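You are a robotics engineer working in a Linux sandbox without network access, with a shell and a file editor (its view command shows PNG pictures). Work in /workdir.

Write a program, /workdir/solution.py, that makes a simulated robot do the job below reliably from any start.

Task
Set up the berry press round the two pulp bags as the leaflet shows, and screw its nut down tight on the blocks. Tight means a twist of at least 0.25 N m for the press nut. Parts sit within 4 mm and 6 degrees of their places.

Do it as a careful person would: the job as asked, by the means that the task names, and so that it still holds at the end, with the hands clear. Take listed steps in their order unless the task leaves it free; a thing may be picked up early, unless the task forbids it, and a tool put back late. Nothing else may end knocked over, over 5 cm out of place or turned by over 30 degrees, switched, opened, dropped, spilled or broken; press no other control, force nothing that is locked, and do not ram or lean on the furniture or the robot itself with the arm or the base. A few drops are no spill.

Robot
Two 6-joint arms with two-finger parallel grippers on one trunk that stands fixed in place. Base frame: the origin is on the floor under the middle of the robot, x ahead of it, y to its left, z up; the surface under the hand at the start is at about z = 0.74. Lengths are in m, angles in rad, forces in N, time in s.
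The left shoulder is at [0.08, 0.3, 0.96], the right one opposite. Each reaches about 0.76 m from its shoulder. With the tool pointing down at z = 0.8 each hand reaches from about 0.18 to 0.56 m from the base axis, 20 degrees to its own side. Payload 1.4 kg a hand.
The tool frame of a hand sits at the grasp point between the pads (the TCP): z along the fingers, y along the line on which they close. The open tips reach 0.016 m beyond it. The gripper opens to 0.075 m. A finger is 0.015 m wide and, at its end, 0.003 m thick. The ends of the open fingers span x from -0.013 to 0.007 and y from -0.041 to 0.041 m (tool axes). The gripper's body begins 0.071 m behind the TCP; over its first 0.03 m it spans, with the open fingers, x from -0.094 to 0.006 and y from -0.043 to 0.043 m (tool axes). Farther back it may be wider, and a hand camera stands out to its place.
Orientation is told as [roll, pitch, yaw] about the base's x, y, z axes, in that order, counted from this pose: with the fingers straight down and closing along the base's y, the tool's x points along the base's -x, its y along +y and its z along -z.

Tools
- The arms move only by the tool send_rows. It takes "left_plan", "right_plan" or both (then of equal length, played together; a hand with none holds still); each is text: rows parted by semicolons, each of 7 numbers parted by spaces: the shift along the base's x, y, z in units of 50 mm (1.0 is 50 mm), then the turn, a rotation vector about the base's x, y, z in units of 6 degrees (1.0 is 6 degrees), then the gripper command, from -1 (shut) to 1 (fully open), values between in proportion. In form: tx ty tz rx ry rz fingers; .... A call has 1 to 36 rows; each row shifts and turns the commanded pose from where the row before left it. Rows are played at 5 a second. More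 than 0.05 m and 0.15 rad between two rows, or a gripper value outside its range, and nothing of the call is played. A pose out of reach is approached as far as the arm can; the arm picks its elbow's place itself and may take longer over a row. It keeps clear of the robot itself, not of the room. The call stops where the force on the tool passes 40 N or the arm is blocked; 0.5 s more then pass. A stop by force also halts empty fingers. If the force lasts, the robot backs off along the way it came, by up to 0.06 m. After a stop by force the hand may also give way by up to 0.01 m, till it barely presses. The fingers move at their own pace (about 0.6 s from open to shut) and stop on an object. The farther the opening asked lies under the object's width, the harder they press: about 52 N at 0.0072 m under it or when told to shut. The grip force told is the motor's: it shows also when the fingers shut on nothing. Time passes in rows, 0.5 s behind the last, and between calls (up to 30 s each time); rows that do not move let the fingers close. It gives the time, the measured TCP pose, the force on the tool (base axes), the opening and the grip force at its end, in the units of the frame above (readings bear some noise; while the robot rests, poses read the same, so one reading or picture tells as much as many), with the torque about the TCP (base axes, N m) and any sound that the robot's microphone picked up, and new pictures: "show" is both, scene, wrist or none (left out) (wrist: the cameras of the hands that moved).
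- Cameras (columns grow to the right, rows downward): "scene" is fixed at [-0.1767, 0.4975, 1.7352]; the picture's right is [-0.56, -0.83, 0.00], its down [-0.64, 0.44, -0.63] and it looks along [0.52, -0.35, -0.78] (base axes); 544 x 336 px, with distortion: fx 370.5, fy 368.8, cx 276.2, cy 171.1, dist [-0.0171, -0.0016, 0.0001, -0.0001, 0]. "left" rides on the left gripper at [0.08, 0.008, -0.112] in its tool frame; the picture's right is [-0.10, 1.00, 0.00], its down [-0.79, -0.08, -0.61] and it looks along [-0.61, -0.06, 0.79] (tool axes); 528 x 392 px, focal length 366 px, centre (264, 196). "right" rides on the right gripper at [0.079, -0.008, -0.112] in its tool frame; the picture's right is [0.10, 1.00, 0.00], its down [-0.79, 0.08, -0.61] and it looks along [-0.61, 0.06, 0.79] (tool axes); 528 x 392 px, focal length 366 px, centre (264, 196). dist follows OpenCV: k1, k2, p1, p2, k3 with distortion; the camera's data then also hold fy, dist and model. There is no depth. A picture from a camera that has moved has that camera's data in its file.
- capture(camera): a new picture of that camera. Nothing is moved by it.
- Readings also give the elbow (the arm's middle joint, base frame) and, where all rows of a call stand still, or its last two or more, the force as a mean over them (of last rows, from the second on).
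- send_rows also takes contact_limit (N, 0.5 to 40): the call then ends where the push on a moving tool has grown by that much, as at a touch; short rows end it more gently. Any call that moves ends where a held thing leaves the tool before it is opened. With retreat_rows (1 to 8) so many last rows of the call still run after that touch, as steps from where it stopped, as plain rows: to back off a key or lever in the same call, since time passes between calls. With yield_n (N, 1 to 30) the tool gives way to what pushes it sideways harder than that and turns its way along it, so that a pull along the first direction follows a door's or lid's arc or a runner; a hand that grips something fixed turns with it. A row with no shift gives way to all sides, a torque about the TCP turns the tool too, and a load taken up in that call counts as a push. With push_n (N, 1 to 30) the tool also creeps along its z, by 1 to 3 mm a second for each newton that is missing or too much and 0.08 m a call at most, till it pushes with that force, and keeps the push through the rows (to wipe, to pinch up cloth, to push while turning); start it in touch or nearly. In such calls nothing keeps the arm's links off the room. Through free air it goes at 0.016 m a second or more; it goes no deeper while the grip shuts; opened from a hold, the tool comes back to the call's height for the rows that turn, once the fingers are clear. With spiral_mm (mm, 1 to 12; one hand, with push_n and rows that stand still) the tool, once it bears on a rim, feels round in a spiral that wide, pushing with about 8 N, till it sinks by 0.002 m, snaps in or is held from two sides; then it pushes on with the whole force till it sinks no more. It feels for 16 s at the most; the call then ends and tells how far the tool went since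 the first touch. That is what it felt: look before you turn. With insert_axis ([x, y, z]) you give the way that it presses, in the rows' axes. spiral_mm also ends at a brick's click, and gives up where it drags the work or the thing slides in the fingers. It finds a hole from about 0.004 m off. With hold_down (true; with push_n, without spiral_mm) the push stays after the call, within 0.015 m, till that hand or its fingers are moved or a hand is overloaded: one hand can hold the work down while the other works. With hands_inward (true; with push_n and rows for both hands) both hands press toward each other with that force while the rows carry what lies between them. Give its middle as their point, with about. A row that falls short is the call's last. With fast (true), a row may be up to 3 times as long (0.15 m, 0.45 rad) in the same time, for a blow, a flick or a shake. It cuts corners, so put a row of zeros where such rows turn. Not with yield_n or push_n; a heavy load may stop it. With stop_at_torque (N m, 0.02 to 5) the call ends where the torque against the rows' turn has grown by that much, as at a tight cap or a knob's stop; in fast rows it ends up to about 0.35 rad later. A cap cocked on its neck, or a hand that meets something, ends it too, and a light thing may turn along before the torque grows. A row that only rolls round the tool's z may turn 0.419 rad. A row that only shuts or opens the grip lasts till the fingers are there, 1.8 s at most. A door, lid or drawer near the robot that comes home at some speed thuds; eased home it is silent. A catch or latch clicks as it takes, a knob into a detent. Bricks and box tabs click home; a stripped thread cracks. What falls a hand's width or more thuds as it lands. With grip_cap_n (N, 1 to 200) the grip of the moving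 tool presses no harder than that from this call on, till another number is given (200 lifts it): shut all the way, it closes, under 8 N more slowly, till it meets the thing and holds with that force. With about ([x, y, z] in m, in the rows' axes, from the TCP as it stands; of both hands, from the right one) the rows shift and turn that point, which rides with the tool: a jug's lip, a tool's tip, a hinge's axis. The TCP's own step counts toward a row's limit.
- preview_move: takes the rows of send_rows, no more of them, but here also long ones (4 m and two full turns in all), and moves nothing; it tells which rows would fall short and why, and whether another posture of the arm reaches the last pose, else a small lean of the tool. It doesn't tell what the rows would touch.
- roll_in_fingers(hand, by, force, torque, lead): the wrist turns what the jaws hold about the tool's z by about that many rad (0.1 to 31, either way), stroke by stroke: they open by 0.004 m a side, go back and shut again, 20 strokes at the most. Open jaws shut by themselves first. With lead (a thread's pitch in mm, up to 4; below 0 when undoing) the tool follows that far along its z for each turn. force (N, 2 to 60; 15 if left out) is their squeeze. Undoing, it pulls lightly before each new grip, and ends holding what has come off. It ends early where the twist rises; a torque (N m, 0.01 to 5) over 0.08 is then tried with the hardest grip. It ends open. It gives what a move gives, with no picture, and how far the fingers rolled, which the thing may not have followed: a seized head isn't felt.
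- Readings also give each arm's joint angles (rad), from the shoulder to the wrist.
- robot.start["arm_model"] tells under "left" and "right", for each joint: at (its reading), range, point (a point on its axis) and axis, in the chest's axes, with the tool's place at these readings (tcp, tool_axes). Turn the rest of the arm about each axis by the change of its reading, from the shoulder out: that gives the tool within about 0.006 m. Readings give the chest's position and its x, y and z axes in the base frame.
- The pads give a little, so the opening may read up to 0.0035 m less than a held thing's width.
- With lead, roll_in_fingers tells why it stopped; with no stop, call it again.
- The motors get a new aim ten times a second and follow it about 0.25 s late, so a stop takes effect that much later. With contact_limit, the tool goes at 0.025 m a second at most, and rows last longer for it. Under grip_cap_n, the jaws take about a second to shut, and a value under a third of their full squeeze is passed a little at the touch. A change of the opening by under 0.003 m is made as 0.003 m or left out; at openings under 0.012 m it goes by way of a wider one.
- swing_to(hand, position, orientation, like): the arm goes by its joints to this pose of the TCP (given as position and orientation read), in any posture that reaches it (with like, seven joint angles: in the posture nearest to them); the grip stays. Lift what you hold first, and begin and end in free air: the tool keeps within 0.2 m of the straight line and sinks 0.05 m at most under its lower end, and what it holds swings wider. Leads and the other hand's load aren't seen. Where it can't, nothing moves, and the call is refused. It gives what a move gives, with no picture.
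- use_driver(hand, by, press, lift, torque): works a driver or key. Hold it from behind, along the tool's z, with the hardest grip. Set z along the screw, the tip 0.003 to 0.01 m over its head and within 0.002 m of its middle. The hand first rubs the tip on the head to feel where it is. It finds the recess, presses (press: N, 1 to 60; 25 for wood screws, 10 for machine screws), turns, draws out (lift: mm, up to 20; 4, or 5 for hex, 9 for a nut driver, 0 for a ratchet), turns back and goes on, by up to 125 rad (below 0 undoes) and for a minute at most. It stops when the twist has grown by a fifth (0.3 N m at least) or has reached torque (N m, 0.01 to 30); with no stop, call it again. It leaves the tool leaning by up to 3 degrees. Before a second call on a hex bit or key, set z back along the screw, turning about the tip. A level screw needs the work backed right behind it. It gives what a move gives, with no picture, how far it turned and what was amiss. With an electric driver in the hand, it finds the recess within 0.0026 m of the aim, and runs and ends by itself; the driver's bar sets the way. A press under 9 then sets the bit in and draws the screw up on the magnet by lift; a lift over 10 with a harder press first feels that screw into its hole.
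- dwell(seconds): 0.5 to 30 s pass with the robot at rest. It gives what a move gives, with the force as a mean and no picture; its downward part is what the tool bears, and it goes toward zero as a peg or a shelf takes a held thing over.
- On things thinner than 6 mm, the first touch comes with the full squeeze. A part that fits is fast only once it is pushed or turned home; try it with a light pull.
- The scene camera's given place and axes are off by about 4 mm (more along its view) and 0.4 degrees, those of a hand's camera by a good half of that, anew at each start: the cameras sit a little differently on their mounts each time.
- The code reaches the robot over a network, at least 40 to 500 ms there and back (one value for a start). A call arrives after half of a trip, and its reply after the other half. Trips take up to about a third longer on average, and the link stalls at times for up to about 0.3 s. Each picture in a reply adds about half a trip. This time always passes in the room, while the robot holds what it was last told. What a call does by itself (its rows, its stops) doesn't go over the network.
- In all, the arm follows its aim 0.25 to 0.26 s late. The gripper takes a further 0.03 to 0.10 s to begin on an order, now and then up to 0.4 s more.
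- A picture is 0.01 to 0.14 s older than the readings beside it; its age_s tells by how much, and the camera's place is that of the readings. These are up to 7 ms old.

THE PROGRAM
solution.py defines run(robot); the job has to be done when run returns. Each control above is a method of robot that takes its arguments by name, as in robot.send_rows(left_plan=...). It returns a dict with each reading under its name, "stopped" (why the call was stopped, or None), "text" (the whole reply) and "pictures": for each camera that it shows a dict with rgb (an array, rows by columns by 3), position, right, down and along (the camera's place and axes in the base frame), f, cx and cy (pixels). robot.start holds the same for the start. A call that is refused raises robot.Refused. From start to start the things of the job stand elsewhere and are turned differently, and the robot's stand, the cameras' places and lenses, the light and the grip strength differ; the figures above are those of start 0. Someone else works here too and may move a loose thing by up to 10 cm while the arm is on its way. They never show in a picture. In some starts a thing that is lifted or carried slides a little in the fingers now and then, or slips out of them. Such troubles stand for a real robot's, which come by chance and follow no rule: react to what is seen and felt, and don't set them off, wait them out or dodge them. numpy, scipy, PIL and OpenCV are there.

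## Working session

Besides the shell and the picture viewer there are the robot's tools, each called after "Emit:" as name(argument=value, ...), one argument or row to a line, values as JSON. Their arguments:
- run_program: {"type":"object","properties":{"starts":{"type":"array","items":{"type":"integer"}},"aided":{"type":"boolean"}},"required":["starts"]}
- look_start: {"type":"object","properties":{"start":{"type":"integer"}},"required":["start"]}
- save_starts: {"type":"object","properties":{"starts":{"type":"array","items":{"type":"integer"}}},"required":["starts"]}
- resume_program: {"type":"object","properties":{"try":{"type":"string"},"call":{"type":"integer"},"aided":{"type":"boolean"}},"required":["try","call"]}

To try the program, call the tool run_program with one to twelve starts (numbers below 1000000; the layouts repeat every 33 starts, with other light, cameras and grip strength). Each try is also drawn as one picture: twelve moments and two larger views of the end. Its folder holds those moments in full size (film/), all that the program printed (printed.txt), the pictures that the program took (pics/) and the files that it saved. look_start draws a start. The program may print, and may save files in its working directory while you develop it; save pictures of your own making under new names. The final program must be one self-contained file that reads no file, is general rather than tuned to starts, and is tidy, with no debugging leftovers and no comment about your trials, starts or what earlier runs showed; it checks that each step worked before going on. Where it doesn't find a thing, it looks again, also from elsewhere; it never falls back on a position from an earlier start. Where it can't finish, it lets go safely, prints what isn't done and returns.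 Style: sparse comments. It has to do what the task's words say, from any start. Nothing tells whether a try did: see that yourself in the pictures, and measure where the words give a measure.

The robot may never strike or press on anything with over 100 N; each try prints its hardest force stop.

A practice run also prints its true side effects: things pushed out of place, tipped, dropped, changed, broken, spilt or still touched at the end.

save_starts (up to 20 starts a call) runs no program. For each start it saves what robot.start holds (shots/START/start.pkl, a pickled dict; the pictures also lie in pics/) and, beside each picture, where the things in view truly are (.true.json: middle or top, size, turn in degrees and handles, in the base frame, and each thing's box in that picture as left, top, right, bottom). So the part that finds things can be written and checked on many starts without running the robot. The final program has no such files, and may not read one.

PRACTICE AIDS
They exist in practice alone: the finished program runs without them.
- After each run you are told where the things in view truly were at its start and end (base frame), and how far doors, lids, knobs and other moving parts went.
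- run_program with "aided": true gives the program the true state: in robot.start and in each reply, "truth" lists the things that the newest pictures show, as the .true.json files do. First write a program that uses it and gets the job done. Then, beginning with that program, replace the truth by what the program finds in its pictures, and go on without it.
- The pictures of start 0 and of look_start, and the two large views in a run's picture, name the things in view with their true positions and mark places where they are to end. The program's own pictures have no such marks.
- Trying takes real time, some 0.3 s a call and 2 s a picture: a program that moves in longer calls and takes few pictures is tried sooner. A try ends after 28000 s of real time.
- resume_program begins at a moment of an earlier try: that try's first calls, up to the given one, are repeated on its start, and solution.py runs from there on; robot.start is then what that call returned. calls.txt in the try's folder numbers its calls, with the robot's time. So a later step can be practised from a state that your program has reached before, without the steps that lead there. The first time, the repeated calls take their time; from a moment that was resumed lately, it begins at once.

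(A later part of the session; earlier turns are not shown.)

Emit:
run_program(
  starts=[0,7],
)

```text
start 0: the program ran to its end; ended at 163 s after 150 calls; force stops 0; side effects: none; picture: runs/008_start0/film.png
truly, at the start (base frame, m): pulp bag middle [0.599, -0.063, 0.771], turned -63.0 degrees; basket half middle [0.405, -0.395, 0.787], turned -22.0 degrees; brass staple middle [0.378, -0.218, 0.766], turned -86.0 degrees; half-round board middle [0.283, 0.182, 0.758], turned -121.0 degrees; press block middle [0.277, -0.225, 0.753], turned -76.0 degrees; pulp bag middle [0.565, 0.147, 0.771], turned 44.0 degrees; basket half middle [0.453, 0.357, 0.787], turned 7.0 degrees; brass staple middle [0.374, -0.152, 0.766], turned -86.0 degrees; half-round board middle [0.31, 0.388, 0.758], turned -17.0 degrees; press block middle [0.475, -0.201, 0.753], turned 152.0 degrees; press nut middle [0.332, 0.041, 0.758], turned -142.0 degrees; staple holder middle [0.376, -0.185, 0.754], turned -86.0 degrees; leaflet middle [0.769, 0.327, 0.873], turned -87.0 degrees
truly, at the end (base frame, m): pulp bag middle [0.599, -0.063, 0.771], turned -63.0 degrees; basket half middle [0.405, -0.395, 0.787], turned -22.0 degrees; brass staple middle [0.378, -0.218, 0.766], turned -86.0 degrees; half-round board middle [0.283, 0.182, 0.758], turned -121.0 degrees; press block middle [0.277, -0.225, 0.753], turned -76.0 degrees; pulp bag middle [0.565, 0.147, 0.771], turned 44.0 degrees; basket half middle [0.453, 0.357, 0.787], turned 7.0 degrees; brass staple middle [0.374, -0.152, 0.766], turned -86.0 degrees; half-round board middle [0.31, 0.388, 0.758], turned -17.0 degrees; press block middle [0.475, -0.201, 0.753], turned 152.0 degrees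; press nut middle [0.332, 0.041, 0.758], turned -142.0 degrees; staple holder middle [0.376, -0.185, 0.754], turned -86.0 degrees; leaflet middle [0.769, 0.327, 0.873], turned -87.0 degrees

start 7: the program ran to its end; ended at 203 s after 150 calls; force stops 0; side effects: none; picture: runs/008_start7/film.png
truly, at the start (base frame, m): pulp bag middle [0.424, -0.256, 0.771], turned 39.0 degrees; basket half middle [0.534, -0.445, 0.787], turned -146.0 degrees; brass staple middle [0.228, -0.287, 0.766], turned -102.0 degrees; half-round board middle [0.277, 0.151, 0.758], turned -78.0 degrees; press block middle [0.236, -0.399, 0.753], turned -91.0 degrees; pulp bag middle [0.486, 0.093, 0.771], turned -32.0 degrees; basket half middle [0.465, 0.304, 0.787], turned 98.0 degrees; brass staple middle [0.242, -0.222, 0.766], turned -102.0 degrees; half-round board middle [0.28, 0.289, 0.758], turned 146.0 degrees; press block middle [0.346, -0.46, 0.753], turned -31.0 degrees; press nut middle [0.288, 0.002, 0.758], turned 77.0 degrees; staple holder middle [0.235, -0.255, 0.754], turned -102.0 degrees; leaflet middle [0.7, 0.162, 0.873], turned -90.0 degrees
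truly, at the end (base frame, m): pulp bag middle [0.424, -0.256, 0.771], turned 39.0 degrees; basket half middle [0.534, -0.445, 0.787], turned -146.0 degrees; brass staple middle [0.228, -0.287, 0.766], turned -102.0 degrees; half-round board middle [0.277, 0.151, 0.758], turned -78.0 degrees; press block middle [0.236, -0.399, 0.753], turned -91.0 degrees; pulp bag middle [0.486, 0.093, 0.771], turned -32.0 degrees; basket half middle [0.465, 0.304, 0.787], turned 98.0 degrees; brass staple middle [0.242, -0.222, 0.766], turned -102.0 degrees; half-round board middle [0.28, 0.289, 0.758], turned 146.0 degrees; press block middle [0.346, -0.46, 0.753], turned -31.0 degrees; press nut middle [0.288, 0.002, 0.758], turned 77.0 degrees; staple holder middle [0.235, -0.255, 0.754], turned -102.0 degrees; leaflet middle [0.7, 0.162, 0.873], turned -90.0 degrees
```

View /workdir/v/a.png

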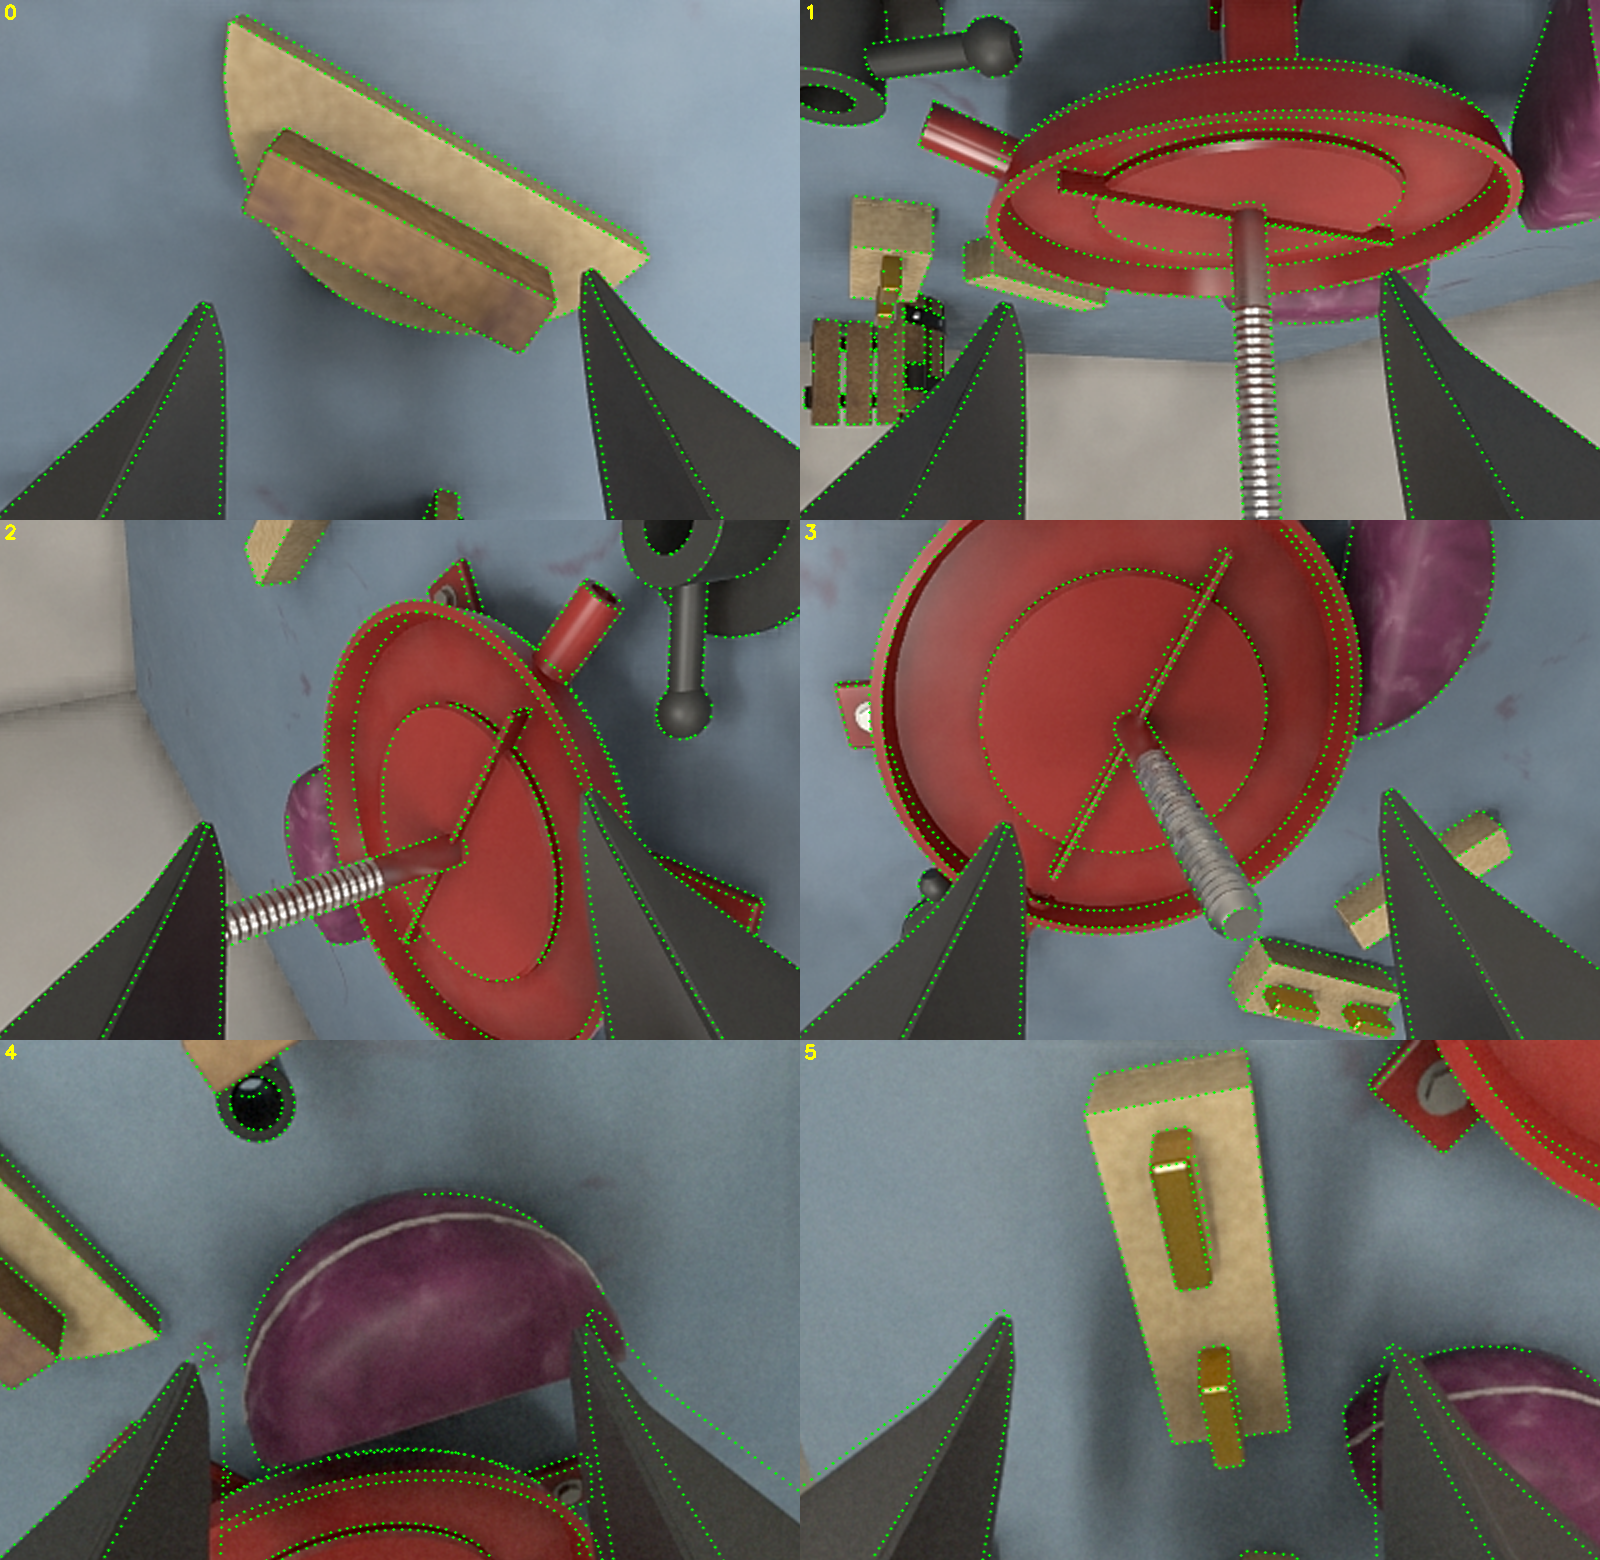

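```bash
cd /workdir; ls; ls dev; wc -l dev/*.py; cat dev/p1_base.py dev/p2_mesh.py dev/p4_view.py
```

```text
dev
pics
runs
shots
solution.py
start0
v
__pycache__
ba.pkl
ba.py
ba2.pkl
ba2.py
err.py
err2.py
fit0.py
kin.py
mot0.py
p1_base.py
p2_mesh.py
p4_view.py
par.py
room.py
show.py
   70 dev/ba.py
   20 dev/ba2.py
   15 dev/err.py
   43 dev/err2.py
   33 dev/fit0.py
   45 dev/kin.py
   98 dev/mot0.py
   91 dev/p1_base.py
  155 dev/p2_mesh.py
   71 dev/p4_view.py
   53 dev/par.py
   26 dev/room.py
   15 dev/show.py
  735 total
import itertools
import math

import cv2
import numpy as np
from scipy.spatial import cKDTree
from scipy.spatial.transform import Rotation

MM = 1e-3
DEG = math.pi / 180
TABLE = 0.74
SIDES = ("left", "right")
UP = np.array([0.0, 0.0, 1.0])
DOWN = np.diag([-1.0, 1.0, -1.0])


class Trouble(Exception):
    pass


# ---------------------------------------------------------------- geometry

def rot(v):
    return cv2.Rodrigues(np.asarray(v, float))[0]


def rotvec(R):
    return Rotation.from_matrix(R).as_rotvec()


def pose(R=None, p=(0, 0, 0)):
    T = np.eye(4)
    if R is not None:
        T[:3, :3] = R
    T[:3, 3] = p
    return T


def flat(x, y, z, yaw=0.0):
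    return pose(rot([0, 0, yaw]), [x, y, z])


def inv(T):
    return pose(T[:3, :3].T, -T[:3, :3].T @ T[:3, 3])


def apply(T, P):
    return np.asarray(P, float) @ T[:3, :3].T + T[:3, 3]


def shifted(T, d):
    return pose(T[:3, :3], T[:3, 3] + d)


def nudged(T, d):
    return pose(rot(d[3:]) @ T[:3, :3], T[:3, 3] + d[:3])


def gap(A, B):
    """The shift and turn that take pose A to pose B."""
    return np.r_[B[:3, 3] - A[:3, 3], rotvec(B[:3, :3] @ A[:3, :3].T)]


def yaw_of(T):
    return math.atan2(T[1, 0], T[0, 0])


def lean_of(T):
    return math.acos(min(1.0, max(-1.0, T[2, 2])))


def wrap(a):
    return (a + math.pi) % (2 * math.pi) - math.pi


def norm(v):
    return np.linalg.norm(v, axis=-1)


def unit(v):
    return v / np.maximum(norm(v), 1e-12)[..., None]


def skew(v):
    return np.array([[0, -v[2], v[1]], [v[2], 0, -v[0]], [-v[1], v[0], 0]])


def square_up(R):
    u, _, vt = np.linalg.svd(R)
    return u @ vt


# ---------------------------------------------------------------- meshes

BLUE, RED, PURPLE, WOOD, BRASS, DARK, STEEL, UNSEEN = range(8)


def prism(outline, z0, z1):
    return np.array([[(x, y, z) for x, y in outline] for z in (z0, z1)], float)


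def box(x0, x1, y0, y1, z0, z1):
    return prism([(x0, y0), (x1, y0), (x1, y1), (x0, y1)], z0, z1)


def lathe(profile, n):
    a = np.arange(n) * 2 * math.pi / n
    return np.array([np.c_[r * np.cos(a), r * np.sin(a), np.full(n, z)] for r, z in profile])


def moved(rings, p=(0, 0, 0), turn=(0, 0, 0)):
    return rings @ rot(turn).T + p


class Shape:
    """A mesh made of solids; each solid is a stack of closed rings (in mm) and a material."""

    def __init__(self, solids):
        verts, quads, edges, owner, stuff, first = [], [], [], [], [], [0]
        for k, (rings, material) in enumerate(solids):
            rings = np.concatenate([rings[:1] * 0 + rings[0].mean(0), rings, rings[:1] * 0 + rings[-1].mean(0)]) * MM
            m, n = rings.shape[:2]
            v = np.arange(m * n).reshape(m, n)
            w = np.roll(v, -1, 1)
            q = np.stack([v[:-1], w[:-1], w[1:], v[1:]], -1).reshape(-1, 4)
            P = rings.reshape(-1, 3)[q]
            if (np.cross(P[:, 2] - P[:, 0], P[:, 3] - P[:, 1]) * P.mean(1)).sum() < 0:
                q = q[:, ::-1]
            f = v[:-1] + first[-1]
            v0 = sum(map(len, verts))
            edges += [np.stack([v[1:-1] + v0, w[1:-1] + v0, f[:-1], f[1:]], -1).reshape(-1, 4),
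                      np.stack([v[1:-2] + v0, v[2:-1] + v0, f[1:-1], np.roll(f, 1, 1)[1:-1]], -1).reshape(-1, 4)]
            verts.append(rings.reshape(-1, 3))
            quads.append(q + v0)
            owner += [k] * len(q)
            stuff += [material] * len(q)
            first.append(first[-1] + len(q))
        self.verts, self.quads, self.edges = np.vstack(verts), np.vstack(quads), np.vstack(edges)
        self.owner, self.stuff, self.first = np.array(owner), np.array(stuff), first
        P = self.verts[self.quads]
        self.cross = np.cross(P[:, 2] - P[:, 0], P[:, 3] - P[:, 1])
        self.normals, self.middles = unit(self.cross), P.mean(1)
        self.sharp = (self.normals[self.edges[:, 2]] * self.normals[self.edges[:, 3]]).sum(1) < 0.6
        self.lo, self.hi = self.verts.min(0), self.verts.max(0)
        self.centre = (self.lo + self.hi) / 2
        self.radius = norm(self.verts - self.centre).max()
        self.clouds = {}

    def cloud(self, step):
        """Evenly spread surface points, with their normals and materials."""
        if step not in self.clouds:
            rng = np.random.default_rng(0)
            area = norm(self.cross) / 2
            f = rng.choice(len(area), int(8 * area.sum() / step ** 2) + 50, p=area / area.sum())
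            s, t = rng.random((2, len(f), 1))
            a, b, c, d = self.verts[self.quads[f]].transpose(1, 0, 2)
            P = (a * (1 - s) + b * s) * (1 - t) + (d * (1 - s) + c * s) * t
            cell = np.c_[np.floor(P / step), np.round(self.normals[f] * 0.7)]
            keep = np.unique(cell, axis=0, return_index=True)[1]
            self.clouds[step] = P[keep], self.normals[f[keep]], self.stuff[f[keep]]
        return self.clouds[step]


class Render:
    """What a camera sees of some (shape, pose) pairs: a face per pixel, and the visible edges."""

    def __init__(self, view, eye, things):
        self.view, self.things = view, things
        h, w = view.size
        self.face = np.full((h, w), -1, np.int32)
        self.near = np.zeros((h, w), np.float32)
        self.seen, planes, stuff, thing, solid, base = {}, [], [], [], [], 0
        us, vs = (np.arange(w, dtype=np.float32) - view.cx) / view.f, (np.arange(h, dtype=np.float32) - view.cy) / view.f
        for k, (shape, T) in enumerate(things):
            M = inv(eye) @ T
            c = apply(M, shape.centre)
            if (abs(c[0]) - c[2] * w / 2 / view.f > 1.3 * shape.radius
                    or abs(c[1]) - c[2] * h / 2 / view.f > 1.2 * shape.radius):
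                continue
            V, N, C = apply(M, shape.verts), shape.normals @ M[:3, :3].T, apply(M, shape.middles)
            offset = (N * C).sum(1)
            front = offset < -1e-7
            plane = (N / np.where(front, offset, -1.0)[:, None]).astype(np.float32)
            pix = np.clip(view.project(V), -3000, 3000)[shape.quads]
            drawn = (front & (V[shape.quads, 2].min(1) > 0.008) & (pix.max(1) > 0).all(1) & (pix.min(1) < (w, h)).all(1))
            for a, b in zip(shape.first, shape.first[1:]):
                fs = a + np.flatnonzero(drawn[a:b])
                if not len(fs):
                    continue
                fs = fs[np.argsort(-norm(C[fs]))]
                x0, y0 = np.maximum(pix[fs].min((0, 1)), 0).astype(int)
                x1, y1 = np.minimum(pix[fs].max((0, 1)) + 2, (w, h)).astype(int)
                ids = np.full((y1 - y0, x1 - x0), -1, np.int32)
                for f, poly in zip(fs.tolist(), np.round((pix[fs] - (x0, y0)) * 8).astype(np.int32)):
                    cv2.fillConvexPoly(ids, poly, f, 8, 3)
                near = plane[ids, 0] * us[x0:x1] + plane[ids, 1] * vs[y0:y1, None] + plane[ids, 2]
                near = np.minimum(near, 1 / V[shape.quads[fs], 2].min())
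                win = (ids >= 0) & (near > self.near[y0:y1, x0:x1])
                self.near[y0:y1, x0:x1][win] = near[win]
                self.face[y0:y1, x0:x1][win] = ids[win] + base
            self.seen[k] = V, C, front, base
            planes.append(plane)
            stuff.append(shape.stuff)
            thing.append(np.full(len(N), k))
            solid.append(shape.owner + base)
            base += len(N)
        self.planes = np.vstack(planes + [np.zeros((1, 3))])
        self.stuff = np.concatenate(stuff + [[BLUE]])
        self.thing = np.concatenate(thing + [[-1]])
        self.solid = np.concatenate(solid + [[-1]])

    def at(self, pix):
        h, w = self.view.size
        return self.face[np.clip(np.round(pix[:, 1]).astype(int), 0, h - 1), np.clip(np.round(pix[:, 0]).astype(int), 0, w - 1)]

    def edges(self, k, step=4.0):
        """Points on thing k's visible edges: own coordinates, outward picture normals, materials within and without."""
        if k not in self.seen:
            return None
        shape, view = self.things[k][0], self.view
        V, C, front, base = self.seen[k]
        E = shape.edges
        fa, fb = front[E[:, 2]], front[E[:, 3]]
        E = E[((fa != fb) | (fa & shape.sharp)) & (V[E[:, :2], 2].min(1) > 0.02) & (shape.stuff[E[:, 2]] != UNSEEN)]
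        A, B = view.project(V[E[:, 0]]), view.project(V[E[:, 1]])
        count = np.diff(np.floor(np.r_[0, np.cumsum(np.minimum(norm(B - A), 800))] / step)).astype(int)
        i = np.repeat(np.arange(len(E)), count)
        t = ((np.arange(len(i)) - np.repeat(np.cumsum(count) - count, count) + 0.5) / count[i])[:, None]
        E, along = E[i], unit(B - A)[i]
        P = V[E[:, 0]] * (1 - t) + V[E[:, 1]] * t
        pix = view.project(P)
        own = np.where(front[E[:, 2]], E[:, 2], E[:, 3])
        n = along[:, ::-1] * (1, -1)
        n *= np.where(((view.project(C[own]) - pix) * n).sum(1) > 0, -1, 1)[:, None]
        inner, outer = self.at(pix - 1.8 * n), self.at(pix + 2.2 * n)
        ok = view.inside(pix, 3) & (self.solid[inner] == shape.owner[own] + base)
        for f in (inner, outer):
            ok &= (self.planes[f] * P).sum(1) * (1 - 0.005 / P[:, 2]) < 1
        ok &= self.stuff[outer] != UNSEEN
        if not ok.any():
            return None
        E, t = E[ok], t[ok]
        return dict(points=shape.verts[E[:, 0]] * (1 - t) + shape.verts[E[:, 1]] * t, normal=n[ok], ends=E[:, :2], t=t,
                    inner=shape.stuff[own[ok]], outer=self.stuff[outer[ok]], behind=self.thing[outer[ok]],
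                    solid=shape.owner[own[ok]], rim=front[E[:, 2]] != front[E[:, 3]])


# ---------------------------------------------------------------- pictures

# material, log(R/G), log(B/G), log brightness against the table, and the three spreads
COLOURS = [
    (BLUE, -0.17, 0.14, -0.1, 0.05, 0.05, 0.5),
    (RED, 0.95, 0.0, -0.5, 0.28, 0.08, 0.6),
    (PURPLE, 0.6, 0.42, -0.6, 0.2, 0.13, 0.6),
    (WOOD, 0.32, -0.4, -0.6, 0.09, 0.12, 0.6),
    (WOOD, 0.16, -0.33, 0.0, 0.06, 0.1, 0.5),
    (BRASS, 0.28, -1.15, -0.3, 0.12, 0.35, 0.6),
    (DARK, -0.02, 0.0, -1.3, 0.07, 0.07, 0.55),
    (STEEL, 0.02, -0.04, 0.2, 0.06, 0.07, 0.4),
]


def tones(rgb):
    c = np.log(rgb.astype(np.float32) + 8)
    return np.dstack([c[..., 0] - c[..., 1], c[..., 2] - c[..., 1], c.mean(2)])


def table_tone(rgb):
    t = tones(cv2.resize(rgb, None, fx=0.25, fy=0.25, interpolation=cv2.INTER_AREA)).reshape(-1, 3)
    t = t[(t[:, 1] - t[:, 0] > 0.13) & (t[:, 0] < 0.02) & (t[:, 2] > 3.9)]
    return np.r_[np.median(t[:, :2], 0), np.percentile(t[:, 2], 65)] if len(t) > 300 else None


class View:
    def __init__(self, picture, tone):
        self.rgb = picture["rgb"]
        self.size = self.rgb.shape[:2]
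        self.f, self.cx, self.cy = picture["f"], picture["cx"], picture["cy"]
        self.read = pose(square_up(np.array([picture[k] for k in ("right", "down", "along")], float).T), picture["position"])
        self.smooth = cv2.GaussianBlur(self.rgb.astype(np.float32), (0, 0), 0.7)
        t = tones(self.smooth) - np.float32(tone - (COLOURS[0][1], COLOURS[0][2], 0))
        like = np.zeros(self.size + (8,), np.float32)
        for m, *row in COLOURS:
            mean, spread = np.float32(row[:3]), np.float32(row[3:])
            d = (((t - mean) / spread) ** 2).sum(2)
            like[..., m] += (1 + d / 8) ** -5.5 / spread.prod()
        like[..., UNSEEN] = 0.01
        self.chance = like / like.sum(2, keepdims=True)

    def project(self, P):
        return P[..., :2] / np.maximum(P[..., 2:], 1e-3) * self.f + (self.cx, self.cy)

    def inside(self, pix, margin=0):
        return ((pix >= margin) & (pix < np.array(self.size[::-1]) - 1 - margin)).all(-1)

    def matches(self, pix, edge, reach):
        """For each edge point, the strengths and offsets of the three best picture edges along its normal."""
        s = np.arange(-reach - 4, reach + 5)
        at = (pix[:, None] + s[:, None] * edge["normal"][:, None]).astype(np.float32)
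        sample = lambda img: cv2.remap(img, at, None, cv2.INTER_LINEAR, borderMode=cv2.BORDER_REPLICATE)
        colour = sample(self.smooth)
        slope = norm(colour[:, 2:] - colour[:, :-2])[:, 2:-2]
        level = colour.mean(2)[:, 4:-4]
        chance = np.concatenate([sample(self.chance[..., :4]), sample(self.chance[..., 4:])], 2)
        own = chance[np.arange(len(pix)), :, edge["inner"]]
        before, after = (own[:, :-8] + own[:, 1:-7] + own[:, 2:-6]) / 3, (own[:, 8:] + own[:, 7:-1] + own[:, 6:-2]) / 3
        a, b, c = slope[:, :-2], slope[:, 1:-1], slope[:, 2:]
        strength = np.clip((b / (level + 25) - 0.03) / 0.15, 0, 1) * ((b >= a) & (b > c))
        alike = (edge["inner"] == edge["outer"]) | (edge["inner"] == STEEL)
        steel = (edge["inner"] == STEEL)[:, None]
        strength *= np.where(alike[:, None], 0.6 * np.where(steel, 0.7, np.minimum(before, after) + 0.15 * before),
                             np.clip(1.3 * (before - after), 0, 1) + 0.15 * before)
        offset = s[4:-4] + np.clip(0.5 * (a - c) / np.minimum(a - 2 * b + c, -1e-3), -0.5, 0.5)
        strength *= self.inside(at[:, 4:-4], 1)
        best = np.argsort(-strength, 1)[:, :3]
        return np.take_along_axis(strength, best, 1), np.take_along_axis(offset, best, 1)
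```

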